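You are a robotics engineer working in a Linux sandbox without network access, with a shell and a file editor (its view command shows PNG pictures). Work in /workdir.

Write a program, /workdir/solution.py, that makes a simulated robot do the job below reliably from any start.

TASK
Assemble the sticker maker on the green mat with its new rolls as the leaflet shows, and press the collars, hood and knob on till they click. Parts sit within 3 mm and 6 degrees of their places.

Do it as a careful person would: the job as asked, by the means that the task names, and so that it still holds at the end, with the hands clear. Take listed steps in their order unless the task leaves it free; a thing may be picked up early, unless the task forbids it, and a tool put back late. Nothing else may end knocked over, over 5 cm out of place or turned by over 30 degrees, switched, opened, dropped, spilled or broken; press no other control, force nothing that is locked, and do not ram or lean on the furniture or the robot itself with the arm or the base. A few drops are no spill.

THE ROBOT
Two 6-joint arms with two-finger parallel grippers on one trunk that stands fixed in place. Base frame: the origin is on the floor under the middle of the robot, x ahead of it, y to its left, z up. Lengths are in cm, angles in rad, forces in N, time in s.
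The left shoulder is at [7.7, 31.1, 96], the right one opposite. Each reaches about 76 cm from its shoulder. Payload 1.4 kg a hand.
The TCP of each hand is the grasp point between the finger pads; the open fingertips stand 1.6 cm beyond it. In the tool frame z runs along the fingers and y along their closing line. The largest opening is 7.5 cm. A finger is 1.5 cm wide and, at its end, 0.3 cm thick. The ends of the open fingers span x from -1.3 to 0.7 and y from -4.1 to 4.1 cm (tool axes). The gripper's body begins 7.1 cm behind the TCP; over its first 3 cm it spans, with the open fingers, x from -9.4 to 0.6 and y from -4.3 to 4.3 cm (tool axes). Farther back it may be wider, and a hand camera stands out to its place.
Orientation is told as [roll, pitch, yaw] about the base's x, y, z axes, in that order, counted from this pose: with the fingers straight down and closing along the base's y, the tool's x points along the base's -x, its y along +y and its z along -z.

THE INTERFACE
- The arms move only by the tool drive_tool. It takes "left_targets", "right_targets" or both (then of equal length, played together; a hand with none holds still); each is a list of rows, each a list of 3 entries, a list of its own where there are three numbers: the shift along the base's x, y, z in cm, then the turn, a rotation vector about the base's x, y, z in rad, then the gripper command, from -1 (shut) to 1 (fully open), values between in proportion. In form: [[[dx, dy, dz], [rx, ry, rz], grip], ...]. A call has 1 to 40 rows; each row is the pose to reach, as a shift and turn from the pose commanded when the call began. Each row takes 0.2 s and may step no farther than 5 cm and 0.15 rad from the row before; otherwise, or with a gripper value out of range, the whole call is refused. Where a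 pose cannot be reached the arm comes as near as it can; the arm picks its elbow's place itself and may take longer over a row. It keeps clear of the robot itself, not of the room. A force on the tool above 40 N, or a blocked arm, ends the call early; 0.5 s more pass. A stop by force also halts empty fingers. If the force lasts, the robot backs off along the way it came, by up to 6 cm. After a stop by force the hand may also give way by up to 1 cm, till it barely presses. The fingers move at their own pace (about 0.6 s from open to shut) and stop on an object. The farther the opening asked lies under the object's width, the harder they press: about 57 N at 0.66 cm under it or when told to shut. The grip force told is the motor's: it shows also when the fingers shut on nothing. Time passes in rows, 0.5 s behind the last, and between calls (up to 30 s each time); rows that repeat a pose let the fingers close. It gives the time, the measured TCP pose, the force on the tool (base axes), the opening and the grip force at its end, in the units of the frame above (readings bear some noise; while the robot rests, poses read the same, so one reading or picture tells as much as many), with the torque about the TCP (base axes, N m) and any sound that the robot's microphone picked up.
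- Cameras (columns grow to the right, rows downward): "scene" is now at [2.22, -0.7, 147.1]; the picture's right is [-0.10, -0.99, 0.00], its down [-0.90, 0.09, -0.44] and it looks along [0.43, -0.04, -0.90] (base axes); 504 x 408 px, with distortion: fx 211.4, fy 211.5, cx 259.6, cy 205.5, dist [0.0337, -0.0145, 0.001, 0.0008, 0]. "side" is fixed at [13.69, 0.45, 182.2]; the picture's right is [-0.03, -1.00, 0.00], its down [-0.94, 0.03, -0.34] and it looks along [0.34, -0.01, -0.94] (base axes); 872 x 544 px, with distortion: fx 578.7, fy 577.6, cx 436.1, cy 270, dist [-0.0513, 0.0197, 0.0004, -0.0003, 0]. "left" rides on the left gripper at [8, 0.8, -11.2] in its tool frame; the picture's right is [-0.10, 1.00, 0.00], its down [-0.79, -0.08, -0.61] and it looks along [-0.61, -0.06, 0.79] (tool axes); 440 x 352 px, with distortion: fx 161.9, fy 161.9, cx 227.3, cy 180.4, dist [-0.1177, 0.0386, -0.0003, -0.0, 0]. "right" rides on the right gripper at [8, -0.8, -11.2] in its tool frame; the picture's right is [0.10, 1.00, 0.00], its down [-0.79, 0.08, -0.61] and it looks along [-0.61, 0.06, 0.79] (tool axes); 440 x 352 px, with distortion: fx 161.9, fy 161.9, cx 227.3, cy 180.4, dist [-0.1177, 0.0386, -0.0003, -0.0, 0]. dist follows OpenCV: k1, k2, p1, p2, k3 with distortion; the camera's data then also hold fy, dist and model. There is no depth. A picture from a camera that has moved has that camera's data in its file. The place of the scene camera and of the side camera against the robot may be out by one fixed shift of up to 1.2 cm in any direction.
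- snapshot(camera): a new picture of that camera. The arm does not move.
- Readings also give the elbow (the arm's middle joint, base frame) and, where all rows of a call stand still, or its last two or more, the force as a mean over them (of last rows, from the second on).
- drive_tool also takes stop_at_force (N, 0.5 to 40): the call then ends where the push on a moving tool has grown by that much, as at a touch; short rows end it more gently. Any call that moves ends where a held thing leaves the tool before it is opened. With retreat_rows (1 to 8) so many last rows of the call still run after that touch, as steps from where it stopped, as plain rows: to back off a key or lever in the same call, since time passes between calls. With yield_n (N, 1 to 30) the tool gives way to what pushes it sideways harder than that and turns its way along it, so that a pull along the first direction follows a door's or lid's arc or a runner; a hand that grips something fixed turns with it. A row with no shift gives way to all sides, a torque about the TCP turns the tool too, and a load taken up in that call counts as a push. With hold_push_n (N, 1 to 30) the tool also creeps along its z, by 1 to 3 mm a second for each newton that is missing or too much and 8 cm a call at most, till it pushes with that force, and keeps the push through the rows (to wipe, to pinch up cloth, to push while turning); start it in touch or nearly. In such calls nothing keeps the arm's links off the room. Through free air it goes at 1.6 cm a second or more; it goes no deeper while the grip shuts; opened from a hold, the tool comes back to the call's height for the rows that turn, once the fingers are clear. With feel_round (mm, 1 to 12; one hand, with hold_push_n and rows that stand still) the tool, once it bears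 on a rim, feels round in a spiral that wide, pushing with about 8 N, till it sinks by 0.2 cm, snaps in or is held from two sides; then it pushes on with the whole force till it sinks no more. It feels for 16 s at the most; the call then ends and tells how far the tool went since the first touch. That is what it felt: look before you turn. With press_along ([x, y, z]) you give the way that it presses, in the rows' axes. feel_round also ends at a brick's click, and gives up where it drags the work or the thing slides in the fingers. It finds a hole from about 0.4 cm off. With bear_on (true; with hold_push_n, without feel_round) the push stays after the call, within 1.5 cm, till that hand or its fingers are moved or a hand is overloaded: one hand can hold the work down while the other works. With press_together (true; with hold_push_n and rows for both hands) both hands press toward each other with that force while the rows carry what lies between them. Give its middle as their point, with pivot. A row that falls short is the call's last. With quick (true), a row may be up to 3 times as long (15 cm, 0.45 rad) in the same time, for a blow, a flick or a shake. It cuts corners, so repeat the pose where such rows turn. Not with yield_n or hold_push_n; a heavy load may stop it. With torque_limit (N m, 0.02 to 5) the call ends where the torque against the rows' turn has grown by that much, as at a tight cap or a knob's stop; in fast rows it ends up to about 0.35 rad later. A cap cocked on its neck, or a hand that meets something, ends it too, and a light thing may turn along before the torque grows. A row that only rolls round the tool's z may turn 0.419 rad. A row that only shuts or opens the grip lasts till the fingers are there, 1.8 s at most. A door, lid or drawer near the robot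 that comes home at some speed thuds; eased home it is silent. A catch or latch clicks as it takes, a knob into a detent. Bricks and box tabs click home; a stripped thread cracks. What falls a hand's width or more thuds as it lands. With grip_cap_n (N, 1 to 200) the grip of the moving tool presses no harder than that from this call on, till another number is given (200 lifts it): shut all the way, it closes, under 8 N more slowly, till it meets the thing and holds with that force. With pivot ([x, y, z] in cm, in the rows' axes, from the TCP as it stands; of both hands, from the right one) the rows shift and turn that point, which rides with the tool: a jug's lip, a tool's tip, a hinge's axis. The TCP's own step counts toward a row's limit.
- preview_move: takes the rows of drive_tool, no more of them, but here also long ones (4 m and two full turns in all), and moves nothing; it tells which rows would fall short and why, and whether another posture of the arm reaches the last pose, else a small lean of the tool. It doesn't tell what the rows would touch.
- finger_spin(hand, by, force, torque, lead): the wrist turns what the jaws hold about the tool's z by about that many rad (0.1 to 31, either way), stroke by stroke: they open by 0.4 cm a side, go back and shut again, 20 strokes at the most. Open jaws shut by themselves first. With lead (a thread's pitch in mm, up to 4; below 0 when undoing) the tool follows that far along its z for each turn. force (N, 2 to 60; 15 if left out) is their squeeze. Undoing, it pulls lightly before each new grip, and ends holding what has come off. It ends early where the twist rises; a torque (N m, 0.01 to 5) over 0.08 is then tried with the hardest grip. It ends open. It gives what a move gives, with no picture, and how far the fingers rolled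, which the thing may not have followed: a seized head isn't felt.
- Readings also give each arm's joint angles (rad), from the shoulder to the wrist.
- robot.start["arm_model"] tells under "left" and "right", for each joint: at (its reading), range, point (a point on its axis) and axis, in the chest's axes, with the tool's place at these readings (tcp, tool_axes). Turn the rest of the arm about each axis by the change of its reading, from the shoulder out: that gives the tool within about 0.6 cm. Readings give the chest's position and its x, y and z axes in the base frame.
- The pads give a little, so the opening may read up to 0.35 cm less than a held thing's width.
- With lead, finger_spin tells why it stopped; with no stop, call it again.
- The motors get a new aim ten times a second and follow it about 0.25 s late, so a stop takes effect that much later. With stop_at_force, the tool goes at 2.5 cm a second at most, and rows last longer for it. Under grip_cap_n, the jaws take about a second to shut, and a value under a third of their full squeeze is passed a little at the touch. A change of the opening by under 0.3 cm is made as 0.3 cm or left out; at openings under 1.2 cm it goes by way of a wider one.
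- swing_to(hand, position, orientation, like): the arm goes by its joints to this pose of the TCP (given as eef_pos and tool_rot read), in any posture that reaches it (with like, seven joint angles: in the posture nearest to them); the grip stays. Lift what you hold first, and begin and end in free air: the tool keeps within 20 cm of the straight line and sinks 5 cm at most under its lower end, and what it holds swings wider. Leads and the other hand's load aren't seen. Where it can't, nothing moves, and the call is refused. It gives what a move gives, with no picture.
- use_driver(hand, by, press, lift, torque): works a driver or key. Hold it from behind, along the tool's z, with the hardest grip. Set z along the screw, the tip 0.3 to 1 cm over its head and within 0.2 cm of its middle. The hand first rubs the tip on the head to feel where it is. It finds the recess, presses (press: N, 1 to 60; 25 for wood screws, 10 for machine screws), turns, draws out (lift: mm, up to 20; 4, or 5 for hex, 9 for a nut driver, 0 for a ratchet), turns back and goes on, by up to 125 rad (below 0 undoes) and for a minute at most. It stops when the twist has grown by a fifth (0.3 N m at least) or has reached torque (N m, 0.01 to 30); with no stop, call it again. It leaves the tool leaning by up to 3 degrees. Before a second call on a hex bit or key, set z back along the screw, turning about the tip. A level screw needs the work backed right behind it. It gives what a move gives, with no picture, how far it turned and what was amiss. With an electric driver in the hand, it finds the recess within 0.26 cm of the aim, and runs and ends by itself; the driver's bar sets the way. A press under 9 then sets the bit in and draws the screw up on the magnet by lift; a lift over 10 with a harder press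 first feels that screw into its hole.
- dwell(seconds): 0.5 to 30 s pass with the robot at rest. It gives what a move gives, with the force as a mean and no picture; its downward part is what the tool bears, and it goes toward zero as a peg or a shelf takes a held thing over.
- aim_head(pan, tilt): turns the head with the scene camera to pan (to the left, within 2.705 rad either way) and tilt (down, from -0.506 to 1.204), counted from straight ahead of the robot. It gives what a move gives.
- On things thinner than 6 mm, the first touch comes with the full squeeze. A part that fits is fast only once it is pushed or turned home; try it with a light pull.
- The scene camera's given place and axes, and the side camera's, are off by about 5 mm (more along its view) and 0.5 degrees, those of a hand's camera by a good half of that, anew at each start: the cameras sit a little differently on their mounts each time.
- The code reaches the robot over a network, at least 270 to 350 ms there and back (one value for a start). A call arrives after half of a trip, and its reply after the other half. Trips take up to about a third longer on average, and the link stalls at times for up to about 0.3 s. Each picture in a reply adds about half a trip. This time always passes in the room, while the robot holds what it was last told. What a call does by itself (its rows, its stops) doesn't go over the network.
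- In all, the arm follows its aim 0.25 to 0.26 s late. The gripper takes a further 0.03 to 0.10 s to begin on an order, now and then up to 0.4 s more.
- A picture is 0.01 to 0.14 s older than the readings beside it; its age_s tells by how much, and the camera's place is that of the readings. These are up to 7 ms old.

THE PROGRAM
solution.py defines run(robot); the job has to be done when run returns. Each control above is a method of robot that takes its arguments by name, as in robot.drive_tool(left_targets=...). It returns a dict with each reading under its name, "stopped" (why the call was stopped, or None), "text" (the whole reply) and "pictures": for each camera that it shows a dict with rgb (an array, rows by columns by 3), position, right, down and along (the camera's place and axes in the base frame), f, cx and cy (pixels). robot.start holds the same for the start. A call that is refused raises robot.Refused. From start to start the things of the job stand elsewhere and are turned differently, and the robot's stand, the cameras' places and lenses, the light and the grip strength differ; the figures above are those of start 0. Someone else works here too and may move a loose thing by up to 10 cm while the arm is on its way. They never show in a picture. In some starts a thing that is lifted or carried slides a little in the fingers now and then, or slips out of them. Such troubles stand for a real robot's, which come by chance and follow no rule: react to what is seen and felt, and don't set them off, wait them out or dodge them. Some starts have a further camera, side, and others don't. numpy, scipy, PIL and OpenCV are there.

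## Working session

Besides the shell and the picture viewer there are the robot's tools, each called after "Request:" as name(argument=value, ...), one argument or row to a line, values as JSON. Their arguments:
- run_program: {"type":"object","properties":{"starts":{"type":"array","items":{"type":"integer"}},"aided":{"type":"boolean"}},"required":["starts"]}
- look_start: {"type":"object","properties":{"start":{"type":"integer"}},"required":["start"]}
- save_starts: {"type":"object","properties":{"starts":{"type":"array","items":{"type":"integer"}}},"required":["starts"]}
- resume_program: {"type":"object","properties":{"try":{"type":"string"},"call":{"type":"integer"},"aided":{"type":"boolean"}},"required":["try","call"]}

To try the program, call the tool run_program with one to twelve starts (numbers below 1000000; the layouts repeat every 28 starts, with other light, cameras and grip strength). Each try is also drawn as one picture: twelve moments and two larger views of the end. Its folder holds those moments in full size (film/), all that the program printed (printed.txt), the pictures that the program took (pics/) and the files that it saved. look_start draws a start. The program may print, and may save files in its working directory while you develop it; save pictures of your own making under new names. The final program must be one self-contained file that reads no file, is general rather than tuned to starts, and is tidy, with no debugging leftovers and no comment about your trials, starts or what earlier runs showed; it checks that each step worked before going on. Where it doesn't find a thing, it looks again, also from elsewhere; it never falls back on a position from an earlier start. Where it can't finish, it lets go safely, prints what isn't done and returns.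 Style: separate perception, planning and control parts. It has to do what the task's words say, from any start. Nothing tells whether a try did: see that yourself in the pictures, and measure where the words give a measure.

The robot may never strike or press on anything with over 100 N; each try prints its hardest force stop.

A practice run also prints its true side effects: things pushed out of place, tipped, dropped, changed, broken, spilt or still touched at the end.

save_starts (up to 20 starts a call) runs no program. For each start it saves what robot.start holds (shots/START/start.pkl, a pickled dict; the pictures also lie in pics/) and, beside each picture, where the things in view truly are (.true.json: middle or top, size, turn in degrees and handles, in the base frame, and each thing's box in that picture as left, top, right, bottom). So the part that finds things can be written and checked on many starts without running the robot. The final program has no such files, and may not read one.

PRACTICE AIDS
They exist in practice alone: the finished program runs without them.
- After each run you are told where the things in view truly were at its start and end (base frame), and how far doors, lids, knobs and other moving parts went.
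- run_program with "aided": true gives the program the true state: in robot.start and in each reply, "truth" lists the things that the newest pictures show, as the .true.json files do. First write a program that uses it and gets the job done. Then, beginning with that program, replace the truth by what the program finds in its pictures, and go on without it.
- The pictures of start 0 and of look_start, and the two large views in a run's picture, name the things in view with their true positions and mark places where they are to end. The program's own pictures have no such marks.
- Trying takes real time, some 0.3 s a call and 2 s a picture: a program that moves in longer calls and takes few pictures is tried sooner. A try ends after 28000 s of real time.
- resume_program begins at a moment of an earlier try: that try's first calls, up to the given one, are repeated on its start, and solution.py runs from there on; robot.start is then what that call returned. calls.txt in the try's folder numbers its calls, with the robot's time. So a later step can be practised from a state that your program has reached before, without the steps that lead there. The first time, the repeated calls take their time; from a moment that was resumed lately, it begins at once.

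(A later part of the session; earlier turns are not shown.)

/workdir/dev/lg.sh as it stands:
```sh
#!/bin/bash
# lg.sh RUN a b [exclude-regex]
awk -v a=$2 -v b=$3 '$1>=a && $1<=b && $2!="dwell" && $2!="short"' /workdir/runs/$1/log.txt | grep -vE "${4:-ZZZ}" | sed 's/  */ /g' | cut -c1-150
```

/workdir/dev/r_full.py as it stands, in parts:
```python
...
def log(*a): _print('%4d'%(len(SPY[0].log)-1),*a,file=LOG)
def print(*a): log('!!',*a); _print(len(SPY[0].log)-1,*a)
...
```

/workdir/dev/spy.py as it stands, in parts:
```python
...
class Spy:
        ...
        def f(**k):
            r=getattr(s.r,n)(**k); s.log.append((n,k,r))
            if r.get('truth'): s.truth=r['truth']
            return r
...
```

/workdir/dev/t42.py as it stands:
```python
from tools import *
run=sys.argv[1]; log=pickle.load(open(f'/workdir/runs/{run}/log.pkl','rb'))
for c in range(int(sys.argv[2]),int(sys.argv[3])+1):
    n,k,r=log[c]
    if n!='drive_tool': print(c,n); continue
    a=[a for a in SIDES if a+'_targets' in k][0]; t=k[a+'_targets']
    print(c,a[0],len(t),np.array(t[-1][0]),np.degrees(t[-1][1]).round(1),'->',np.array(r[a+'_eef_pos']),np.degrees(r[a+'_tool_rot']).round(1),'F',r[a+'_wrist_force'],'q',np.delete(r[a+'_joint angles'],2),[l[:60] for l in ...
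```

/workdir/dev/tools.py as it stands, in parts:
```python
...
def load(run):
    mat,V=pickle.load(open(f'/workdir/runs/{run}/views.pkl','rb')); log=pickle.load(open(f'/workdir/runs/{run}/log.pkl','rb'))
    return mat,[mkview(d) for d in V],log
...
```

Request:
run_program(
  starts=[4,9,18,26,17,25],
  aided=true,
)

```text
start 4: the program ran to its end; ended at 528 s after 246 calls; force stops 0; side effects: none; picture: runs/039_start4/film.png
truly, at the start (base frame, cm): sticker maker base middle [53.5, -7.0, 77.8], turned -90.0 degrees; adhesive roll middle [67.4, 22.6, 76.5], turned 106.0 degrees; pinch roller middle [30.9, -2.7, 75.0], turned 90.0 degrees; backing paper roll middle [65.5, 15.0, 76.8], turned 177.0 degrees; pinch roller middle [46.4, 24.5, 76.8], turned -47.0 degrees; take-up spool middle [71.0, -7.9, 76.1], turned -88.0 degrees; exit guide middle [39.5, -13.0, 76.9], turned -90.0 degrees; retaining collar middle [34.3, 22.0, 75.4], turned 85.0 degrees; retaining collar middle [39.7, 20.8, 75.4], turned -105.0 degrees; clear hood middle [59.8, -31.4, 78.5], turned -78.0 degrees; winding knob middle [35.4, -30.8, 75.8], turned 160.0 degrees; green project board middle [50.0, -7.0, 74.9], turned -90.0 degrees
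truly, at the end (base frame, cm): sticker maker base middle [53.4, -7.0, 77.8], turned -90.0 degrees; adhesive roll middle [44.2, 10.8, 76.8], turned 132.0 degrees; pinch roller middle [54.6, -8.2, 77.8], turned -38.0 degrees; backing paper roll middle [65.5, 15.0, 76.8], turned 177.0 degrees; pinch roller middle [52.4, -8.2, 77.8], turned -30.0 degrees; take-up spool middle [71.0, -7.9, 76.1], turned -88.0 degrees; exit guide middle [51.9, -12.6, 77.9], turned -90.0 degrees; retaining collar middle [34.3, 22.0, 75.4], turned 85.0 degrees; retaining collar middle [39.7, 20.8, 75.4], turned -105.0 degrees; clear hood middle [59.8, -31.4, 78.5], turned -78.0 degrees; winding knob middle [35.4, -30.8, 75.8], turned 160.0 degrees
245 Cannot go on: there is no way to take the spool to its place
246 LEFT ['spool', 'adhesive roll', 'backing roll', 'collar', 'collar', 'hood', 'knob']

start 9: the program ran to its end; ended at 1170 s after 655 calls; force stops 9, the hardest at 49 N; side effects: none; picture: runs/039_start9/film.png
truly, at the start (base frame, cm): sticker maker base middle [58.2, 6.1, 77.8], turned -92.0 degrees; adhesive roll middle [59.3, 34.4, 76.8], turned -92.0 degrees; pinch roller middle [41.0, 21.3, 76.8], turned 120.0 degrees; backing paper roll middle [51.6, 23.0, 76.8], turned 26.0 degrees; pinch roller middle [49.1, 31.3, 76.8], turned 121.0 degrees; take-up spool middle [43.0, 7.8, 78.2], turned -27.0 degrees; exit guide middle [44.0, 0.7, 76.9], turned -92.0 degrees; retaining collar middle [43.8, 16.5, 75.4], turned 158.0 degrees; retaining collar middle [42.3, 30.3, 75.4], turned -144.0 degrees; clear hood middle [62.2, -18.9, 78.5], turned -138.0 degrees; winding knob middle [71.6, 3.6, 75.5], turned -118.0 degrees; green project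 board middle [54.7, 6.3, 74.9], turned -92.0 degrees
truly, at the end (base frame, cm): sticker maker base middle [50.1, 7.4, 77.7], turned -83.0 degrees; adhesive roll middle [52.7, 12.8, 77.8], turned -15.0 degrees; pinch roller middle [49.3, 6.1, 77.7], turned 149.0 degrees; backing paper roll middle [46.2, 11.9, 77.6], turned 76.0 degrees; pinch roller middle [51.4, 6.4, 77.7], turned 127.0 degrees; take-up spool middle [54.2, 2.4, 79.2], turned 65.0 degrees; exit guide middle [49.4, 1.6, 77.8], turned -83.0 degrees; retaining collar middle [52.7, 12.8, 80.2], turned 173.0 degrees; retaining collar middle [50.3, 9.0, 76.3], turned 123.0 degrees; clear hood middle [67.1, -30.0, 78.5], turned -124.0 degrees; winding knob middle [69.0, -10.8, 75.8], turned -134.0 degrees
stopped (stopped in row 3 (left hand): the force on the tool passed its limit at 43 N (the readings are from after the stop); the commanded pose is now the measured one).
80 Note: the knob is not where it was.
325 Note: the base is not where it was.
539 Note: the collar does not go home.
547 Note: the left hand was stopped (stopped in row 3 (left hand): the force on the tool passed its limit at 43 N (the readings are from after the stop); the commanded pose is now the measured one).
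551 Note: the left hand was stopped (stopped in row 12 (left hand): the force on the tool passed its limit at 49 N (the readings are from after the stop); the commanded pose is now the measured one).
554 Note: the left hand was stopped (stopped in row 11 (left hand): the force on the tool passed its limit at 44 N (the readings are from after the stop); the commanded pose is now the measured one).
557 Note: the left hand was stopped (stopped in row 12 (left hand): the force on the tool passed its limit at 41 N (the readings are from after the stop); the commanded pose is now the measured one).
561 Note: the left hand was stopped (stopped in row 12 (left hand): the force on the tool passed its limit at 46 N (the readings are from after the stop); the commanded pose is now the measured one).
568 Note: the left hand was stopped (stopped in row 4 (left hand): the force on the tool passed its limit at 45 N (the readings are from after the stop); the commanded pose is now the measured one).
575 Note: the left hand was stopped (stopped in row 2 (left hand): the force on the tool passed its limit at 41 N (the readings are from after the stop); the commanded pose is now the measured one).
579 Note: the left hand does not get where it should.
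585 Note: the left hand was stopped (stopped in row 3 (left hand): the arm was blocked (hand on something outside); the commanded pose is now the measured one).
589 Note: the left hand was stopped (stopped in row 14 (left hand): the arm was blocked (hand on something outside); the commanded pose is now the measured one).
595 The knob is no longer where it was.
596 Note: the left hand was stopped (stopped in row 6 (left hand): the force on the tool passed its limit at 42 N (the readings are from after the stop); the commanded pose is now the measured one).
603 The hood is no longer where it was.
615 Note: the collar is not where it was.
653 Note: the collar is not where it was.
654 Cannot go on: too much went amiss
655 LEFT ['collar', 'hood', 'knob']

start 18: the program ran to its end; ended at 1421 s after 760 calls; force stops 0; side effects: none; picture: runs/039_start18/film.png
truly, at the start (base frame, cm): sticker maker base middle [53.5, 3.0, 77.8], turned -90.0 degrees; adhesive roll middle [58.0, 28.5, 76.8], turned -90.0 degrees; pinch roller middle [53.0, 25.2, 76.8], turned -117.0 degrees; backing paper roll middle [55.0, 17.8, 76.8], turned -169.0 degrees; pinch roller middle [41.8, 14.4, 76.8], turned 44.0 degrees; take-up spool middle [57.1, 41.6, 76.1], turned -12.0 degrees; exit guide middle [39.5, -3.0, 76.9], turned -90.0 degrees; retaining collar middle [66.4, 24.1, 75.1], turned -54.0 degrees; retaining collar middle [36.4, 28.0, 75.4], turned -145.0 degrees; clear hood middle [55.4, -22.6, 78.5], turned 113.0 degrees; winding knob middle [33.4, 9.7, 75.6], turned -108.0 degrees; green project board middle [50.0, 3.0, 74.9], turned -90.0 degrees
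truly, at the end (base frame, cm): sticker maker base middle [53.0, 2.9, 77.8], turned -91.0 degrees; adhesive roll middle [56.4, 7.9, 77.8], turned -123.0 degrees; pinch roller middle [54.1, 1.7, 77.8], turned -158.0 degrees; backing paper roll middle [49.9, 8.0, 77.8], turned 173.0 degrees; pinch roller middle [52.0, 1.7, 77.8], turned 63.0 degrees; take-up spool middle [56.3, -2.6, 79.2], turned 173.0 degrees; exit guide middle [51.2, -2.6, 77.9], turned -91.0 degrees; retaining collar middle [56.4, 7.9, 80.3], turned -36.0 degrees; retaining collar middle [49.8, 8.0, 80.3], turned -168.0 degrees; clear hood middle [53.1, 3.0, 79.6], turned -91.0 degrees; winding knob middle [56.3, -2.6, 82.3], turned 162.0 degrees
256 Note: the right hand was stopped (stopped in row 17 (right hand): the held thing left the tool; the commanded pose is now the measured one).
256 Note: the guide slipped out of the fingers.
664 Note: the base is not where it was.
760 LEFT []

start 26: the program ran to its end; ended at 889 s after 463 calls; force stops 0; side effects: none; picture: runs/039_start26/film.png
truly, at the start (base frame, cm): sticker maker base middle [48.4, -3.5, 77.8], turned -88.0 degrees; adhesive roll middle [46.3, 26.6, 76.8], turned -137.0 degrees; pinch roller middle [32.9, 1.2, 76.8], turned 94.0 degrees; backing paper roll middle [61.0, 15.5, 76.6], turned -174.0 degrees; pinch roller middle [62.2, 21.1, 75.0], turned 87.0 degrees; take-up spool middle [29.4, -5.4, 78.2], turned 17.0 degrees; exit guide middle [34.6, -10.0, 76.9], turned -88.0 degrees; retaining collar middle [54.5, 12.2, 75.4], turned 164.0 degrees; retaining collar middle [46.7, 19.1, 75.4], turned -107.0 degrees; clear hood middle [53.4, -26.7, 78.5], turned -7.0 degrees; winding knob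 middle [60.7, -11.7, 75.8], turned -131.0 degrees; green project board middle [44.9, -3.6, 74.9], turned -88.0 degrees
truly, at the end (base frame, cm): sticker maker base middle [48.2, -3.5, 77.8], turned -87.0 degrees; adhesive roll middle [51.3, 1.7, 77.8], turned -110.0 degrees; pinch roller middle [49.3, -4.6, 77.8], turned 78.0 degrees; backing paper roll middle [44.7, 1.3, 77.8], turned 138.0 degrees; pinch roller middle [47.3, -4.7, 77.8], turned 124.0 degrees; take-up spool middle [51.9, -8.8, 79.2], turned 2.0 degrees; exit guide middle [47.0, -9.1, 77.9], turned -87.0 degrees; retaining collar middle [44.7, 1.4, 80.3], turned 143.0 degrees; retaining collar middle [51.3, 1.7, 80.3], turned -127.0 degrees; clear hood middle [48.2, -3.4, 79.6], turned -87.0 degrees; winding knob middle [51.9, -8.8, 82.3], turned -92.0 degrees
149 The roller is no longer where it was.
149 Note: the roller has been moved.
463 LEFT []

start 17: the program ran to its end; ended at 1240 s after 651 calls; force stops 0; side effects: none; picture: runs/039_start17/film.png
truly, at the start (base frame, cm): sticker maker base middle [42.9, 0.3, 77.8], turned 93.0 degrees; adhesive roll middle [30.4, 13.9, 76.8], turned -152.0 degrees; pinch roller middle [21.5, 3.2, 75.0], turned -89.0 degrees; backing paper roll middle [45.5, 29.8, 76.8], turned 99.0 degrees; pinch roller middle [24.6, 10.3, 76.8], turned 1.0 degrees; take-up spool middle [61.5, 22.5, 76.1], turned -93.0 degrees; exit guide middle [29.5, -3.0, 76.9], turned -90.0 degrees; retaining collar middle [56.4, 32.0, 75.2], turned 125.0 degrees; retaining collar middle [39.8, 21.4, 75.4], turned -109.0 degrees; clear hood middle [44.1, -21.5, 78.5], turned -107.0 degrees; winding knob middle [24.2, -16.7, 75.8], turned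 111.0 degrees; green project board middle [40.0, 3.0, 74.9], turned -90.0 degrees; sticker maker leaflet middle [71.5, -5.2, 87.3], turned -89.0 degrees
truly, at the end (base frame, cm): sticker maker base middle [42.9, 0.2, 77.8], turned 93.0 degrees; adhesive roll middle [39.8, -5.1, 77.8], turned -166.0 degrees; pinch roller middle [41.7, 1.3, 77.8], turned -16.0 degrees; backing paper roll middle [46.4, -4.7, 77.8], turned 78.0 degrees; pinch roller middle [43.8, 1.3, 77.8], turned -18.0 degrees; take-up spool middle [39.1, 5.4, 79.2], turned 3.0 degrees; exit guide middle [44.1, 5.9, 77.9], turned -87.0 degrees; retaining collar middle [39.8, -5.1, 80.3], turned 61.0 degrees; retaining collar middle [46.4, -4.7, 80.3], turned -132.0 degrees; clear hood middle [42.8, 0.1, 79.6], turned 93.0 degrees; winding knob middle [39.1, 5.4, 82.3], turned 133.0 degrees
46 Note: the roller is not to be seen from here.
125 Note: the left hand was stopped (stopped in row 6 (left hand): the held thing left the tool; the commanded pose is now the measured one).
125 Note: the spool slipped out of the fingers.
133 The backing roll is no longer where it was.
229 Note: the hand does not get to the collar.
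537 Note: the right hand was stopped (stopped in row 5 (right hand): the held thing left the tool; the commanded pose is now the measured one).
537 Note: the hood slipped out of the fingers.
651 LEFT []

start 25: the program ran to its end; ended at 658 s after 358 calls; force stops 0; side effects: none; picture: runs/039_start25/film.png
truly, at the start (base frame, cm): sticker maker base middle [65.8, -3.4, 77.8], turned 83.0 degrees; adhesive roll middle [62.8, 27.6, 76.8], turned -5.0 degrees; pinch roller middle [36.4, 21.2, 75.0], turned 94.0 degrees; backing paper roll middle [59.8, 11.7, 76.8], turned -26.0 degrees; pinch roller middle [53.9, 26.3, 76.8], turned -25.0 degrees; take-up spool middle [44.9, 25.3, 78.2], turned -84.0 degrees; exit guide middle [44.5, -8.7, 76.9], turned -91.0 degrees; retaining collar middle [42.1, 14.3, 75.4], turned -140.0 degrees; retaining collar middle [46.2, -12.8, 75.4], turned -179.0 degrees; clear hood middle [51.3, -26.6, 78.5], turned -99.0 degrees; winding knob middle [39.4, -4.1, 75.8], turned 90.0 degrees; green project board middle [55.1, -2.9, 74.9], turned -91.0 degrees
truly, at the end (base frame, cm): sticker maker base middle [54.6, -2.5, 77.8], turned 100.0 degrees; adhesive roll middle [62.8, 27.6, 76.8], turned -5.0 degrees; pinch roller middle [53.3, -1.6, 77.8], turned -67.0 degrees; backing paper roll middle [59.8, 11.7, 76.8], turned -26.0 degrees; pinch roller middle [55.4, -1.2, 77.8], turned -15.0 degrees; take-up spool middle [44.9, 25.3, 78.2], turned -84.0 degrees; exit guide middle [47.4, 13.2, 75.1], turned -91.0 degrees; retaining collar middle [42.1, 14.3, 75.4], turned -140.0 degrees; retaining collar middle [46.2, -12.8, 75.4], turned -179.0 degrees; clear hood middle [51.3, -26.6, 78.5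], turned -99.0 degrees; winding knob middle [39.4, -4.1, 75.8], turned 90.0 degrees
328 Note: the base is not where it was.
344 The guide is no longer where it was.
344 Note: the guide has been moved.
357 Cannot go on: there is no way to take the guide to its place
358 LEFT ['guide', 'spool', 'adhesive roll', 'backing roll', 'collar', 'collar', 'hood', 'knob']
```

```bash
cd /workdir/dev; ./lg.sh 039_start9 30 130 "inhand|grasp|held" | head -50; echo ...; ./lg.sh 039_start9 470 556 | head -70
```

```text
 32 LEG base left c10.0 w0.6 take y-30 p30 [ 3.53 -0.01] t0 put y-30 p30 [ 8. 14.] t0 
 35 refit base [0.0 0.1 0.0 | -0.0 -0.0 -0.1] 0.62 n693 
 37 refit base [0.0 0.0 0.0 | -0.0 -0.0 -0.0] 0.60 n673 
 42 refit base [-0.1 0.1 0.0 | 0.0 -0.0 0.1] 0.52 n613 
 57 refit base [0.6 -0.2 0.0 | -0.0 -0.0 0.3] 0.59 n685 
 59 LEG knob left c26.1 w3.3 take y-12 p53 [16.43 -1.99] t28 put y-30 p52 [ 6.18 -4.1 ] t29 relay
 61 refit knob [2.2 -0.4 0.6 | -0.9 -6.9 1.7] 0.74 n186 T(-0.0 -0.7 0.2 t22/21) 
 63 refit knob [0.4 -0.2 -0.2 | -0.0 0.3 0.6] 0.67 n212 T(-0.5 -0.6 0.4 t22/22) 
 71 refit knob [-1.7 2.1 -2.3 | 0.4 -6.5 -1.0] 0.49 n64 T(2.2 -2.6 2.4 t22/15) OFFGRID
 76 refit knob [3.2 2.7 -3.0 | -1.3 -8.9 0.9] 0.71 n62 T(0.4 -5.5 5.1 t22/6) OFFGRID
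 77 !! Note: the left hand was stopped (stopped in row 3 (left hand): the force on the tool passed its limit at 43 N (the readings are from after the 
 78 LEG knob left c22.4 w3.3 take y-11 p53 [16.84 -1.57] t6 put y-30 p59 [ -6. -18.] t0 relay
 80 refit knob [-1.0 -5.0 3.9 | -4.9 -8.8 2.4] 0.34 n262 T(2.8 -1.4 1.1 t22/6) 
 80 !! Note: the knob is not where it was.
 89 LEG knob left c30.2 w3.3 take y-15 p51 [16.67 -2.05] t24 put y-30 p55 [ 6.09 -4.05] t20 relay
 91 refit knob [0.1 -0.0 0.4 | 0.2 -1.8 0.2] 0.76 n192 T(-0.4 -0.6 0.4 t22/22) 
 93 refit knob [0.1 -0.0 -0.0 | 0.3 -0.4 0.3] 0.73 n217 T(-0.5 -0.5 0.4 t22/22) 
 97 refit knob [0.1 -0.1 -0.0 | 0.2 -0.1 0.8] 0.66 n240 T(-0.5 -0.5 0.4 t22/22) 
 112 refit knob [5.1 -4.0 0.0 | -0.0 -0.0 0.3] 0.77 n69 T(-0.8 -0.2 -0.0 t0/0) 
 112 LEG roller left c5.6 w2.0 take y-6 p30 [-6.57 24.81] t0 put y-10 p30 [ 9.25 12.78] t0 
 114 refit roller [0.2 -0.0 -0.0 | 0.0 -0.0 -0.0] 0.76 n73 T(0.9 -0.2 -0.0 t0/0) 
 116 refit roller [-0.0 -0.1 -0.0 | -0.0 -0.0 -0.0] 0.70 n73 T(0.9 -0.2 -0.0 t0/0) 
 120 refit roller [-0.2 0.0 -0.0 | -0.0 -0.0 0.0] 0.78 n71 T(1.1 -0.2 -0.0 t0/0) 
 127 refit base [0.0 0.0 0.0 | 0.0 -0.0 -0.0] 0.67 n652 
 129 refit base [-0.0 -0.1 0.0 | -0.0 -0.0 -0.0] 0.67 n652 
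...
 471 refit collar [-0.3 0.0 -0.0 | 0.0 -0.0 2.8] 0.78 n57 T(1.9 0.3 0.0 t0/1) 
 473 refit collar [0.1 -0.1 -0.0 | 0.0 -0.0 1.9] 0.70 n57 T(1.8 0.4 0.0 t0/1) 
 475 refit collar [0.0 -0.1 -0.0 | 0.0 -0.0 4.7] 0.75 n57 T(1.7 0.5 0.0 t0/1) 
 477 grasp [-0.0 0.2 -0.1 | 0.2 -0.0 0.2]
 479 held [0.6 0.0 -0.2 | -1.1 -0.1 -3.0] [0.0 -0.1 0.0 | -0.2 -0.0 0.1] 2.21
 481 inhand w2.21 T(1.8 0.6 -0.9 t0/1) 
 483 inhand w2.21 T(1.2 -0.5 -0.3 t1/0) 
 483 refit base [1.4 -0.2 0.0 | -0.0 -0.0 -0.4] 0.63 n821 
 486 inhand w2.21 T(1.3 -0.7 -0.1 t1/0) 
 486 refit base [-0.1 -0.0 0.0 | -0.0 -0.0 -0.0] 0.64 n800 
 490 inhand w2.21 T(1.6 -1.0 -0.8 t2/1) 
 490 refit base [0.1 0.0 0.0 | -0.0 0.0 0.0] 0.60 n771 
 490 touch [2.6 -1.8 9.3 | -0.3 -0.6 0.0]
 492 inhand w2.21 T(1.5 -1.1 -0.8 t2/1) 
 492 refit base [-0.0 -0.0 0.0 | -0.0 0.0 -0.0] 0.60 n771 
 492 touch [2.6 -1.9 9.3 | -0.2 -0.7 0.0]
 494 inhand w2.21 T(1.5 -1.1 -0.8 t1/1) 
 494 refit base [0.0 0.0 0.0 | -0.0 0.0 -0.0] 0.60 n772 
 494 touch [2.5 -1.6 9.3 | -0.2 -0.5 0.0]
 496 inhand w2.21 T(1.5 -0.4 -0.7 t1/1) 
 496 refit base [-0.0 0.1 0.0 | -0.0 -0.0 0.0] 0.60 n774 
 496 touch [2.6 -1.5 9.3 | -0.0 -0.3 -0.4]
 498 inhand w2.21 T(1.5 -0.4 -0.7 t1/1) 
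 498 refit base [-0.0 -0.0 0.0 | -0.0 0.0 -0.0] 0.60 n772 
 498 touch [2.7 -1.4 9.4 | -0.0 -0.5 -0.1]
 500 inhand w2.21 T(1.5 -0.4 -0.8 t2/1) 
 500 refit base [-0.0 0.0 0.0 | -0.0 0.0 0.0] 0.61 n772 
 500 touch [2.6 -1.5 9.3 | -0.0 -0.7 -0.2]
 502 inhand w2.21 T(1.6 -0.6 -0.7 t2/1) 
 502 refit base [0.0 0.0 0.0 | -0.0 -0.0 -0.0] 0.61 n770 
 502 touch [2.5 -1.5 9.3 | -0.1 -0.7 -0.2]
 508 inhand w2.21 T(1.2 -0.7 -0.1 t1/0) 
 508 refit base [-0.0 -0.1 0.0 | -0.0 -0.0 0.0] 0.65 n789 
 512 inhand w2.21 T(1.9 -0.9 -0.7 t1/1) 
 512 refit base [-0.1 0.1 0.0 | 0.0 0.0 -0.0] 0.63 n765 
 512 touch [0.5 -0.2 8.3 | -0.0 -0.3 0.0]
 513 press 2 [-0.3, 0.5, 0.6]
 515 inhand w2.21 T(1.8 -0.8 -0.1 t1/0) 
 515 refit base [-0.2 0.1 0.0 | -0.0 0.0 0.1] 0.63 n748 
 515 touch [-0.2 -0.5 0.7 | -0.0 0.1 0.1]
 516 lowered [-0.8 0.1 1.0 | 0.0 0.1 0.1]
 517 press 2 [0.4, 0.9, 6.3]
 518 press 2 [0.4, -0.2, 11.7]
 519 press 2 [0.9, 0.8, 16.3]
 520 press 2 [0.7, 0.4, 23.7]
 521 press 2 [1.3, -0.2, 27.1]
 522 pressed [-5.2 0.9 1.3 | 0.5 1.2 0.2]
 523 inhand w2.21 T(1.0 -0.6 -0.4 t0/1) 
 524 lowered [-4.7 1.8 0.9 | 0.2 0.9 -0.1]
 525 press 2 [-2.4, 0.2, 5.8]
 526 press 2 [-0.9, 0.0, 11.9]
 527 press 2 [-1.0, 0.5, 16.7]
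 528 press 2 [-0.3, -0.5, 21.7]
 529 press 2 [-1.4, 0.4, 25.6]
 530 pressed [-4.6 2.9 0.5 | 0.2 0.7 -0.3]
 531 inhand w2.21 T(1.8 -0.9 -0.3 t0/0) 
 532 lowered [-4.9 0.4 0.8 | 0.2 0.5 -0.2]
 533 press 2 [-5.0, 0.9, 5.9]
 534 press 2 [-4.5, 0.9, 12.0]
 535 press 2 [0.6, -0.1, 16.9]
 536 press 2 [0.9, 0.4, 21.2]
 537 press 2 [2.1, 1.0, 27.2]
 538 pressed [-4.9 0.7 0.5 | 0.1 0.4 0.2]
 539 inhand w2.21 T(1.9 -1.0 0.1 t0/0) 
 539 !! Note: the collar does not go home.
 546 inhand w2.21 T(0.9 0.2 3.2 t0/2) 
 547 !! Note: the left hand was stopped (stopped in row 3 (left hand): the force on the tool passed its limit at 43 N (the readings are from after the
 551 !! Note: the left hand was stopped (stopped in row 12 (left hand): the force on the tool passed its limit at 49 N (the readings are from after th
 554 !! Note: the left hand was stopped (stopped in row 11 (left hand): the force on the tool passed its limit at 44 N (the readings are from after th
```

View /workdir/runs/039_start9/film.png

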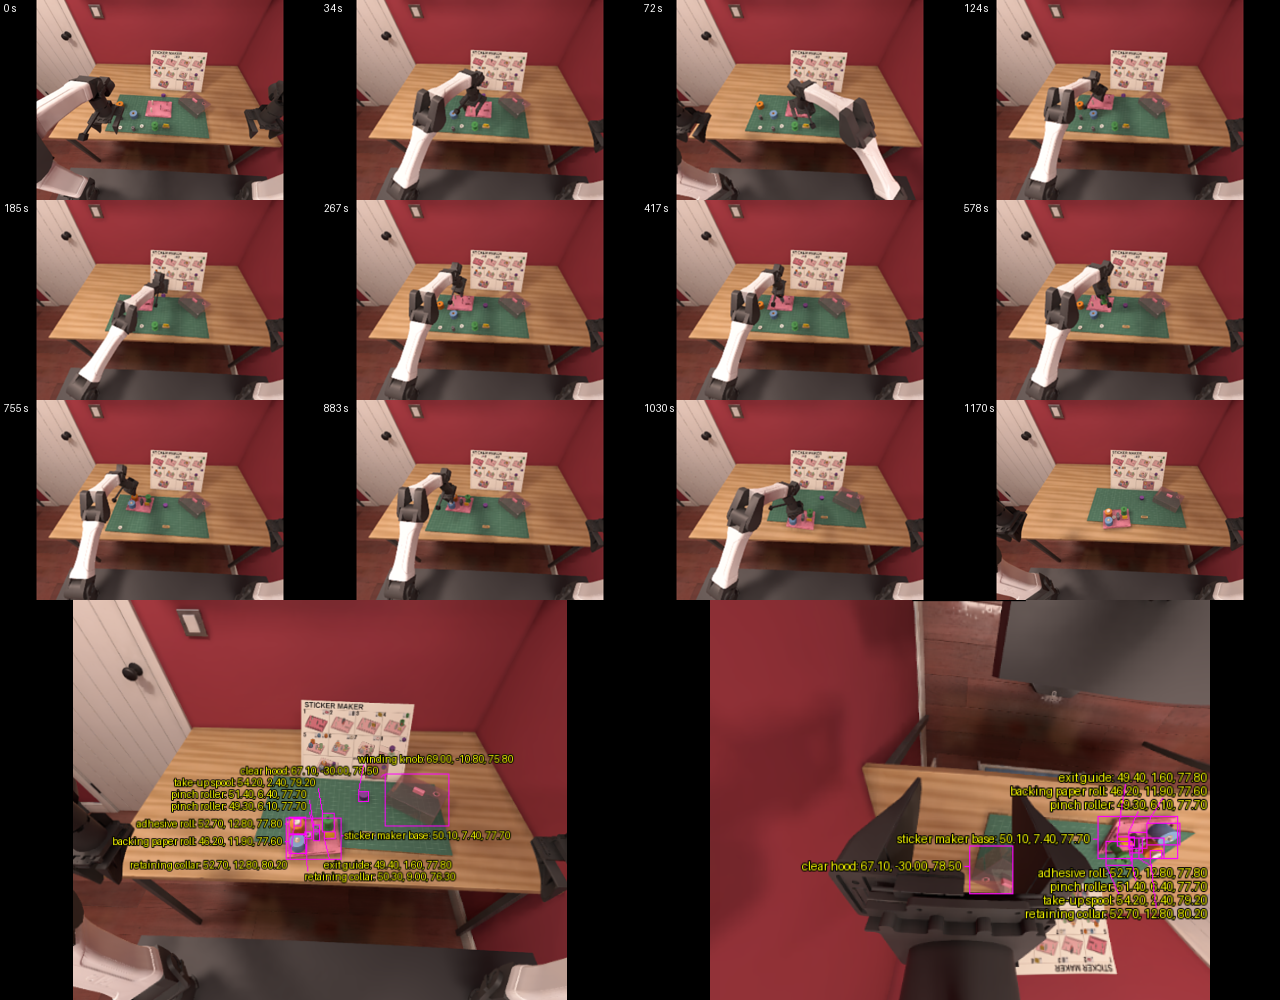

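```bash
cd /workdir/dev; cat > t60.py <<'EOF'
import pickle,sys
L=pickle.load(open('/workdir/runs/%s/log.pkl'%sys.argv[1],'rb'))
for i,(n,k,r) in enumerate(L):
    h=[l for l in r.get('text','').splitlines() if l.startswith('heard')]
    if h: print(i,n,h)
EOF
python t60.py 039_start9; ./lg.sh 039_start9 425 470 "inhand|refit" | head -40; ./lg.sh 039_start9 536 600 | cut -c1-110 | head -30; python t42.py 039_start9 538 548
```

```text
461 drive_tool ['heard: snap']
513 drive_tool ['heard: snap']
549 drive_tool ['heard: pop']
550 drive_tool ['heard: snap']
568 drive_tool ['heard: pop']
574 drive_tool ['heard: snap']
596 drive_tool ['heard: pop']
 432 grasp [0.1 -0.0 0.5 | 0.1 -0.1 0.1]
 434 held [-0.3 0.0 -0.7 | -0.1 0.0 -0.1] [0.0 0.2 0.0 | 0.1 -0.0 -0.0] 2.21
 446 touch [2.0 0.9 9.0 | 0.2 -0.1 0.4]
 448 touch [3.1 0.8 8.9 | 0.2 -0.5 0.2]
 450 touch [1.9 -0.2 9.0 | -0.2 -0.6 -0.1]
 452 touch [1.9 -0.5 9.0 | -0.1 -0.6 -0.1]
 454 touch [-0.8 -0.4 7.8 | -0.1 0.1 -0.1]
 455 press 0 [5.0, 0.5, 5.5]
 457 touch [-0.5 -0.6 1.9 | 0.2 0.3 -0.3]
 458 lowered [-0.4 -0.0 1.8 | 0.2 0.0 -0.3]
 459 press 0 [3.8, 0.5, 8.0]
 460 press 0 [0.6, 0.0, 13.9]
 461 press 1 [-0.5, -0.1, -1.2]
 462 pressed [1.4 0.9 0.4 | 0.0 -0.3 -0.3]
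 464 LEG collar left c4.9 w2.4 take y9 p19 [-13.37 23.49] t1 put y-4 p20 [ 4.15 19.57] t0 
 536 press 2 [0.9, 0.4, 21.2]
 537 press 2 [2.1, 1.0, 27.2]
 538 pressed [-4.9 0.7 0.5 | 0.1 0.4 0.2]
 539 inhand w2.21 T(1.9 -1.0 0.1 t0/0) 
 539 !! Note: the collar does not go home.
 546 inhand w2.21 T(0.9 0.2 3.2 t0/2) 
 547 !! Note: the left hand was stopped (stopped in row 3 (left hand): the force on the tool passed its limit 
 551 !! Note: the left hand was stopped (stopped in row 12 (left hand): the force on the tool passed its limit
 554 !! Note: the left hand was stopped (stopped in row 11 (left hand): the force on the tool passed its limit
 557 !! Note: the left hand was stopped (stopped in row 12 (left hand): the force on the tool passed its limit
 561 !! Note: the left hand was stopped (stopped in row 12 (left hand): the force on the tool passed its limit
 567 inhand w2.21 T(-10.3 -2.2 3.4 t0/1) 
 568 !! Note: the left hand was stopped (stopped in row 4 (left hand): the force on the tool passed its limit 
 573 inhand w2.21 T(-9.1 -0.3 2.9 t2/1) 
 575 !! Note: the left hand was stopped (stopped in row 2 (left hand): the force on the tool passed its limit 
 579 !! Note: the left hand does not get where it should.
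 584 inhand w2.24 T(-22.6 -0.5 3.4 t1/4) 
 585 !! Note: the left hand was stopped (stopped in row 3 (left hand): the arm was blocked (hand on something 
 589 !! Note: the left hand was stopped (stopped in row 14 (left hand): the arm was blocked (hand on something
 595 inhand w2.21 T(2.1 4.1 2.7 t3/2) 
 595 !! The knob is no longer where it was.
 596 !! Note: the left hand was stopped (stopped in row 6 (left hand): the force on the tool passed its limit 
 599 inhand w2.21 T(0.3 3.7 2.0 t16/13) 
538 l 5 [11.29 -1.06 11.58] [ -2.7 -26.3   0. ] -> [59.08 25.6  82.  ] [ -1.  -21.1  -6.1] F [-2.4, 1.4, -0.2] q [ 0.07  0.98  1.02  0.78  1.54 -0.03] [] 
539 snapshot
540 l 4 [ 0.   -0.01  2.5 ] [0. 0. 0.] -> [58.81 25.53 83.33] [ -1.  -19.8  -6.2] F [-0.3, 0.6, -3.6] q [ 0.08  0.98  0.95  0.86  1.54 -0.03] [] 
541 l 16 [-9.41  2.82 -4.81] [-0.1 -1.4  4.5] -> [50.37 28.   81.8 ] [ -0.8 -23.8  -2.1] F [-6.0, 1.1, 12.6] q [0.04 0.59 1.73 0.41 1.56 0.  ] [] 
542 l 12 [-0.97  0.35 -3.28] [-0.1  2.6  0.3] -> [50.37 28.23 81.57] [ -1.4 -23.6  -1.6] F [-7.9, -0.7, 24.2] q [0.03 0.6  1.73 0.4  1.55 0.  ] [] 
543 l 14 [-0.97  0.12 -3.05] [0.4 2.4 0.1] -> [49.85 28.3  80.67] [ -1.5 -22.1  -1.4] F [-12.6, -0.3, 32.1] q [0.03 0.62 1.74 0.41 1.55 0.  ] [] 
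544 snapshot
545 dwell
546 snapshot
547 l 7 [-0.6   0.3  -3.85] [0.5 1.7 0. ] -> [49.66 28.21 81.56] [ -1.5 -21.7  -1.5] F [0.3, -1.4, 0.8] q [0.03 0.6  1.72 0.44 1.55 0.  ] [] stopped in row 3 (left hand): the force on the tool passed i
548 l 3 [ 0.   -0.01  1.01] [-0. -0. -0.] -> [49.73 28.18 81.64] [ -1.4 -21.8  -1.6] F [-0.1, -0.3, -0.4] q [0.03 0.6  1.72 0.44 1.55 0.01] [] 
```

```bash
cd /workdir/dev; python t42.py 039_start9 60 77 | cut -c1-170; python t42.py 039_start9 90 100 | cut -c1-170; cd ../runs/039_start9/pics; python -c "
from PIL import Image
import glob
F=sorted(glob.glob('*_left.png')); F=[f for f in F if 60<=int(f.split('_')[0])<=100]; print(F)
"
```

```text
60 l 15 [ 4.92 -1.54 -5.24] [-6.1 -2.4  8.4] -> [70.72  3.28 80.66] [-13.2 -53.9  -1.7] F [-1.0, 2.1, -0.3] q [0.39 1.36 0.59 0.23 1.64 0.21] [] 
61 snapshot
62 l 3 [-0.03  0.1  -0.81] [-1.2 -6.7  2. ] -> [70.55  3.59 78.48] [-14.3 -59.3   1.4] F [3.6, -1.5, -0.8] q [ 0.41  1.3   0.87 -0.08  1.69  0.22] [] 
63 snapshot
64 l 3 [ 0.1 -0.3  0.1] [-0.6 -1.1  0.4] -> [70.48  3.5  78.58] [-15.5 -60.    2.8] F [0.3, -0.6, -0.1] q [ 0.41  1.29  0.9  -0.11  1.7   0.22] [] 
65 l 3 [ 0.25 -0.27  0.05] [-0.1 -0.3  0.1] -> [70.96  3.16 79.52] [-16.7 -61.3   3.8] F [-0.5, -0.3, 0.0] q [ 0.41  1.29  0.88 -0.12  1.7   0.22] [] 
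66 l 5 [-0.23  0.07 -2.09] [0.4 1.  0.1] -> [70.88  3.08 78.45] [-16.3 -60.9   3.6] F [-0.5, 1.3, 2.3] q [ 0.41  1.32  0.86 -0.12  1.7   0.23] [] 
67 l 4 [-0.15  0.15 -1.02] [ 0.2  0.6 -0.1] -> [70.92  3.03 78.31] [-16.1 -60.6   3.4] F [-2.0, 0.6, 5.2] q [ 0.41  1.33  0.84 -0.1   1.71  0.23] [] 
68 l 4 [-0.19  0.2  -0.88] [0.2 0.3 0. ] -> [70.98  3.12 78.26] [-16.2 -60.7   3.4] F [-2.3, 0.2, 9.7] q [ 0.41  1.33  0.84 -0.11  1.7   0.23] [] 
69 snapshot
70 dwell
71 snapshot
72 l 4 [-0.83  0.42 -1.11] [ 0.5 -6.3 -0.8] -> [70.53  2.79 79.62] [-16.6 -66.5   2.4] F [-6.5, 2.6, 20.9] q [ 0.42  1.25  1.03 -0.31  1.71  0.18] [] 
73 l 6 [-0.25  0.7  -2.41] [ 0.3 -0.3  0.6] -> [70.53  2.88 79.58] [-15.9 -67.2   1.7] F [-12.8, 4.0, 28.2] q [ 0.42  1.25  1.04 -0.34  1.71  0.17] [] 
74 snapshot
75 dwell
76 snapshot
77 l 6 [-0.41  1.01 -2.75] [-1.7 -8.5  1.6] -> [70.15  2.6  80.01] [-14.2 -66.5  -0.8] F [0.3, -0.5, 0.2] q [ 0.43  1.23  1.05 -0.31  1.7   0.16] [] stopped in row 3 (lef
90 l 14 [ 5.6  -0.94 -4.53] [-7.6 -0.8  4.9] -> [70.95  3.74 80.52] [-15.8 -52.3  -3.4] F [2.8, -1.4, -1.8] q [0.37 1.41 0.48 0.31 1.54 0.18] [] 
91 snapshot
92 l 3 [ 0.14 -0.2  -0.49] [-0.4 -1.8  0.9] -> [70.78  3.7  79.04] [-16.1 -53.   -2.3] F [3.4, -0.9, -0.9] q [0.37 1.39 0.59 0.2  1.56 0.2 ] [] 
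93 snapshot
94 l 3 [ 0.1  -0.36 -0.38] [ 0.1 -1.5  0.3] -> [71.    3.26 79.25] [-16.5 -54.5  -1.6] F [-1.9, 0.4, 0.1] q [0.38 1.38 0.62 0.16 1.57 0.2 ] [] 
95 l 3 [-0.03  0.02 -0.4 ] [ 0.2  0.  -0. ] -> [71.12  3.16 79.49] [-16.2 -55.1  -1.9] F [-1.0, 0.9, 0.7] q [0.38 1.38 0.61 0.15 1.58 0.2 ] [] 
96 l 5 [-0.17  0.13 -2.01] [ 0.2  0.7 -0. ] -> [71.01  3.39 77.57] [-16.1 -54.9  -1.9] F [-1.5, 0.2, -0.1] q [0.38 1.41 0.63 0.11 1.57 0.2 ] [] 
97 snapshot
98 l 3 [-0.11  0.04 -0.14] [0.2 0.2 0.5] -> [70.97  3.39 77.37] [-15.7 -54.7  -2. ] F [0.5, -0.3, 0.6] q [0.38 1.41 0.63 0.12 1.58 0.2 ] [] 
99 l 1 [0. 0. 0.] [0. 0. 0.] -> [70.99  3.47 77.27] [-15.5 -54.8  -1.9] F [-2.6, 1.4, 0.5] q [0.38 1.41 0.64 0.11 1.59 0.2 ] [] 
100 snapshot
['061_left.png', '063_left.png', '066_left.png', '068_left.png', '075_left.png', '078_left.png', '081_left.png', '083_left.png', '090_left.png', '092_left.png', '095_left.png', '098_left.png']
```

```bash
cd /workdir/dev; python t42.py 039_start9 486 513 | grep -v snapshot | cut -c1-150;  ./lg.sh 039_start4 30 250 | grep -E "LEG|!!"; ./lg.sh 039_start25 30 360 | grep -E "LEG|!!|touch" | awk '{print}' | cut -c1-120 | tail -75
```

```text
487 l 4 [ 0.02 -0.04 -0.47] [0.1 0.  0.2] -> [59.67 25.42 84.  ] [ -1.  -21.8  -6.8] F [-0.9, -0.2, 0.8] q [ 0.08  0.98  0.94  0.84  1.54 -0.04] [] 
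488 l 6 [-0.07  0.   -0.96] [0.  0.2 0.2] -> [59.68 25.3  83.18] [ -1.2 -21.8  -6.4] F [-0.3, 1.0, 0.6] q [ 0.08  0.99  0.95  0.82  1.54 -0.03] [] 
489 l 5 [-0.07  0.09 -0.79] [ 0.1  0.2 -0. ] -> [59.79 25.32 82.87] [ -1.2 -22.1  -6.4] F [0.6, 0.1, 3.4] q [ 0.08  0.99  0.97  0.8   1.54 -0.03] [] 
491 l 6 [-0.24  0.19 -0.18] [ 0.3  0.6 -0. ] -> [59.77 25.32 82.84] [ -1.1 -22.1  -6.4] F [-1.9, 1.3, 2.4] q [ 0.08  0.99  0.97  0.8   1.54 -0.03] [] 
493 l 6 [-0.23  0.2  -0.18] [0.2 0.7 0. ] -> [59.79 25.47 82.81] [ -1.1 -21.9  -6.3] F [-0.9, 0.0, 2.5] q [ 0.08  0.99  0.96  0.8   1.54 -0.03] [] 
495 l 6 [-0.23  0.17 -0.18] [ 0.2  0.5 -0. ] -> [59.77 25.5  82.8 ] [ -0.9 -21.7  -6.7] F [-0.2, 0.0, 3.8] q [ 0.08  1.    0.95  0.81  1.54 -0.04] [] 
497 l 6 [-0.24  0.17 -0.18] [0.1 0.3 0.4] -> [59.78 25.55 82.79] [ -0.8 -21.9  -6.4] F [1.8, -0.3, 5.8] q [ 0.08  1.    0.96  0.81  1.54 -0.03] [] 
499 l 6 [-0.25  0.16 -0.19] [0.  0.5 0.1] -> [59.77 25.61 82.82] [ -0.8 -22.1  -6.5] F [1.0, -0.6, 4.0] q [ 0.07  0.99  0.97  0.8   1.54 -0.04] [] 
501 l 6 [-0.23  0.16 -0.18] [0.1 0.7 0.2] -> [59.76 25.64 82.81] [ -0.9 -22.1  -6.4] F [-0.1, -1.1, 4.3] q [ 0.07  0.99  0.97  0.8   1.54 -0.04] [] 
503 l 6 [-0.22  0.16 -0.18] [0.1 0.7 0.2] -> [59.65 25.73 82.75] [ -1.1 -21.7  -6.3] F [-1.4, -1.2, 3.7] q [ 0.07  0.99  0.97  0.81  1.54 -0.04] [] 
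504 l 3 [ 0.   -0.01  1.5 ] [-0. -0. -0.] -> [58.18 26.22 82.91] [ -1.2 -18.1  -6. ] F [-2.5, 0.1, 0.0] q [ 0.07  0.99  0.95  0.88  1.54 -0.04] [] 
505 l 5 [ 1.41 -0.42  0.85] [-0.  -3.2 -0. ] -> [59.31 26.08 83.03] [ -0.4 -20.1  -6.1] F [-2.1, 0.8, 0.4] q [ 0.07  1.01  0.92  0.86  1.55 -0.04] [] 
506 l 4 [ 0.28 -0.28  0.73] [-0.6 -1.2 -0.3] -> [59.75 25.93 83.46] [ -0.5 -21.1  -6.1] F [0.1, 0.1, -0.6] q [ 0.07  1.    0.91  0.86  1.55 -0.03] [] 
507 l 3 [-0.11 -0.09  0.21] [-0.3 -0.1 -0.2] -> [59.56 25.9  83.37] [ -0.8 -20.9  -6. ] F [1.6, -0.1, -0.1] q [ 0.07  1.    0.93  0.85  1.55 -0.03] []
509 l 6 [-0.01 -0.31  0.  ] [-0.2 -0.3 -0.3] -> [59.46 25.54 83.39] [ -0.9 -21.2  -6.4] F [1.0, -0.3, -0.5] q [ 0.08  0.99  0.95  0.84  1.54 -0.03] []
510 l 4 [ 0.1  -0.07 -0.36] [-0.1 -0.1  0.1] -> [59.57 25.44 83.35] [ -0.9 -21.4  -6.4] F [0.2, -0.7, -0.6] q [ 0.08  0.99  0.95  0.83  1.54 -0.03] []
511 l 6 [ 0.02 -0.   -0.97] [-0.1  0.   0.1] -> [59.59 25.48 82.81] [ -1.  -21.8  -6.4] F [1.8, -0.5, 2.1] q [ 0.08  0.99  0.98  0.8   1.54 -0.03] [] 
513 l 4 [-1.28  0.13 -1.85] [0.4 3.5 0. ] -> [59.44 25.48 81.96] [ -1.1 -21.3  -6.4] F [-0.3, 0.5, 0.6] q [ 0.08  1.    0.99  0.79  1.54 -0.03] ['hear
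 102 LEG roller left c14.3 w2.0 take y-180 p-25 [-17.19 4.26] t90 put y-10 p59 [-10. 4.] t6 relay
 134 LEG adhesive roll left c11.9 w5.0 take y-7 p39 [16.84 29.64] t16 put y20 p55 [-6. 18.] t0 relay
 155 LEG roller right c4.9 w2.0 take y40 p20 [-9.89 3.93] t0 put y30 p20 [ 4.58 -1.2 ] t0 
 182 LEG roller left c6.8 w2.0 take y-23 p35 [-3.57 31.54] t0 put y-10 p35 [ 2.48 -1.21] t0 
 217 LEG guide right c4.8 w3.4 take y0 p10 [-10.47 -6.02] t0 put y-0 p10 [ 1.88 -5.6 ] t0 
 245 !! Cannot go on: there is no way to take the spool to its place
 246 !! LEFT ['spool', 'adhesive roll', 'backing roll', 'collar', 'collar', 'hood', 'knob']
 32 LEG base right c9.2 w1.2 take y24 p30 [10.65 -0.29] t0 put y39 p30 [0. 0.] t0 
 59 LEG roller right c12.6 w2.0 take y6 p46 [-17.3 23.84] t91 put y150 p-45 [-12. 4.] t0 relay
 92 LEG roller right c5.2 w2.0 take y50 p25 [-12. 3.56] t0 put y29 p25 [-1.33 1.08] t0 
 113 touch [0.2 -0.4 34.5 | 0.2 -0.1 -0.1]
 116 touch [0.5 -0.2 30.4 | 0.2 -0.0 -0.2]
 122 LEG roller left c6.3 w2.0 take y-0 p35 [-1.87 29.24] t0 put y9 p35 [0.73 1.42] t0 
 144 touch [0.9 -0.9 33.9 | -0.0 -0.1 0.1]
 146 touch [0.8 -1.1 33.9 | -0.1 -0.3 0.1]
 148 touch [0.9 -1.0 33.8 | -0.2 -0.6 -0.3]
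 150 touch [0.9 -1.1 33.7 | -0.1 -0.2 -0.3]
 152 touch [0.9 -1.0 33.9 | -0.1 -0.2 0.1]
 154 touch [1.0 -1.0 34.0 | -0.2 -0.3 0.0]
 156 touch [1.0 -1.0 33.8 | -0.2 -0.1 -0.0]
 165 touch [2.3 -1.0 34.4 | -0.2 -0.3 -0.0]
 167 touch [1.6 -0.5 33.8 | -0.2 -0.3 0.0]
 169 touch [1.5 -0.0 33.8 | -0.0 -0.4 0.1]
 171 touch [1.6 0.1 33.9 | -0.1 -0.4 0.1]
 173 touch [1.2 0.0 33.9 | 0.1 -0.2 0.1]
 176 touch [0.3 0.9 33.9 | 0.3 -0.1 0.0]
 178 touch [0.3 0.9 34.0 | 0.3 -0.0 0.0]
 189 touch [0.4 -1.2 33.9 | -0.2 -0.2 0.1]
 191 touch [0.2 -1.3 33.7 | -0.3 -0.3 0.0]
 193 touch [0.8 -1.8 34.0 | -0.2 -0.2 0.0]
 195 touch [0.8 -1.4 33.9 | -0.1 -0.1 -0.4]
 197 touch [0.5 0.0 34.0 | 0.2 -0.1 -0.1]
 200 touch [0.5 0.3 34.0 | 0.3 -0.3 -0.1]
 202 touch [0.4 0.4 33.9 | 0.3 -0.1 -0.1]
 213 touch [0.3 1.7 33.9 | 0.1 0.2 0.3]
 215 touch [0.6 1.8 33.9 | -0.0 -0.4 0.2]
 217 touch [2.2 0.7 33.9 | 0.2 -0.3 0.0]
 219 touch [2.4 0.7 33.8 | 0.1 -0.5 0.1]
 221 touch [2.3 0.7 33.8 | -0.0 -0.8 0.1]
 223 touch [2.3 0.5 33.9 | 0.3 -0.3 0.1]
 225 touch [1.9 -0.3 33.9 | -0.0 -0.3 0.0]
 235 touch [0.3 -1.5 33.9 | -0.2 -0.2 -0.3]
 237 touch [0.2 -1.7 33.9 | -0.1 -0.1 -0.3]
 239 touch [0.2 -1.8 33.9 | -0.1 -0.1 -0.3]
 241 touch [0.4 -1.7 33.8 | -0.3 -0.4 0.1]
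 243 touch [0.5 -1.7 33.8 | -0.2 -0.2 0.1]
 245 touch [0.5 -1.6 33.9 | -0.2 -0.4 -0.1]
 247 touch [0.6 -1.5 33.9 | -0.1 -0.1 -0.1]
 257 touch [1.6 -0.8 36.5 | -0.2 -0.3 0.0]
 259 touch [1.1 -0.4 33.8 | -0.2 -0.3 0.0]
 262 touch [1.3 -0.5 33.9 | -0.0 -0.5 0.3]
 264 touch [-0.2 -1.2 33.3 | -0.2 -0.2 0.1]
 269 touch [-0.8 -0.6 26.9 | 0.2 0.6 -0.0]
 275 LEG guide left c5.8 w3.4 take y0 p30 [-10.49 -5.98] t0 put y9 p30 [0.44 5.86] t0 
 297 touch [1.7 -0.9 12.0 | -0.2 -0.3 0.0]
 299 touch [1.7 -0.8 11.0 | -0.3 -0.5 0.0]
 301 touch [1.5 -0.5 11.0 | -0.2 -0.2 0.1]
 303 touch [1.4 -0.4 11.0 | -0.1 -0.1 0.1]
 305 touch [1.3 -0.5 11.0 | -0.1 -0.2 0.1]
 307 touch [1.4 -0.2 10.9 | -0.1 -0.3 0.1]
 309 touch [1.4 -0.3 11.0 | -0.1 -0.3 0.0]
 319 touch [1.9 -0.8 10.9 | -0.2 -0.2 -0.2]
 321 touch [2.4 -0.6 10.9 | -0.2 -0.4 0.2]
 323 touch [2.2 -0.5 10.9 | -0.3 -0.5 0.2]
 325 touch [1.1 0.2 10.8 | -0.1 -0.3 0.2]
 328 !! Note: the base is not where it was.
 344 !! The guide is no longer where it was.
 344 !! Note: the guide has been moved.
 357 !! Cannot go on: there is no way to take the guide to its place
 358 !! LEFT ['guide', 'spool', 'adhesive roll', 'backing roll', 'collar', 'collar', 'hood', 'knob']
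```

```bash
cd /workdir; grep -l feel_round dev/*.py runs/*/solution.py 2>/dev/null | head -20; grep -h -A2 -B2 feel_round dev/r_t*.py dev/x[1-7].py | cut -c1-200 | head -40; ls *.md tmp/*.md 2>/dev/null
```

```text
dev/r_t1.py
dev/t12.py
runs/012_start1/solution.py
        say(a,'before')
        down=list(map(float,-S.mat[:3,2]))
        a.drive([np.zeros(6)]*3,hold_push_n=8,feel_round=4,press_along=down); say(a,'feel'); print(a.reply['text'])
        v=a.look(); print('  part',(a.pose@H)[:3,3]-top,np.degrees(rotvec((a.pose@H)[:3,:3]))); inhand(a,v,'roller',H); truth(S,'roller'); truth(S,'base')
        a.set_opening(3.2); say(a,'open'); a.look(); truth(S,'roller')
```

```bash
cd /workdir/dev; cat > t61.py <<'EOF'
import sys,glob,re
import numpy as np
# per fit: kind, touches, first offsets, offset once threaded
for d in sorted(glob.glob('/workdir/runs/%s_*'%sys.argv[1])):
    cur=None; out=[]
    for l in open(d+'/log.txt'):
        w=l.split()
        if w[1]=='LEG': cur=[w[2][:3]+('L' if ' left ' in l else 'R'),[],None]; out.append(cur)
        elif w[1]=='touch': cur[1].append([float(x) for x in re.findall(r'-?[\d.]+',l)[1:4]])
    print(d[-11:],' '.join('%s:%d(%.1f,%.1f)'%(k,len(t),*t[-1][:2]) for k,t,_ in out if t))
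EOF
python t61.py 039
```

```text
039_start17 rolL:2(0.2,-0.3) rolR:3(-0.1,-0.6) guiL:1(0.7,0.4) spoL:7(-0.5,0.2) adhR:1(0.1,-0.0) bacL:2(-0.4,0.5) colL:1(-0.1,0.0) colL:2(0.2,-0.2) hooR:2(-0.1,0.7) knoL:16(-0.2,-0.4)
039_start18 rolL:11(-0.2,-0.6) rolL:2(0.8,-0.4) guiR:5(0.1,2.0) spoR:2(0.0,-0.4) adhL:1(-0.5,-0.2) bacL:11(0.6,0.2) colL:4(-0.2,-0.5) colL:2(-0.3,-0.2) hooR:2(1.0,-0.2) knoR:4(-0.0,-0.3)
039_start25 rolR:2(0.5,-0.2) rolL:40(-0.8,-0.6) guiL:11(1.1,0.2)
039_start26 rolR:1(0.1,-0.4) rolL:1(-0.2,-0.2) guiR:1(-0.7,-0.4) spoR:1(-0.3,-0.3) adhL:13(-0.5,-0.2) bacL:1(0.6,-0.8) colL:2(0.2,-0.2) colL:4(0.5,-0.6) hooR:2(-0.2,0.9) knoR:1(0.1,0.1)
/039_start4 rolR:1(0.5,-0.3) rolL:2(0.6,0.1) guiR:1(-0.5,0.3)
/039_start9 rolL:4(-0.0,-0.2) rolL:31(0.6,0.5) guiL:2(-0.2,0.4) spoL:4(0.1,0.5) spoL:2(0.3,0.1) adhL:1(-0.1,-0.8) bacL:1(-0.5,0.2) colL:6(-0.5,-0.6) colL:9(-0.2,-0.5)
```

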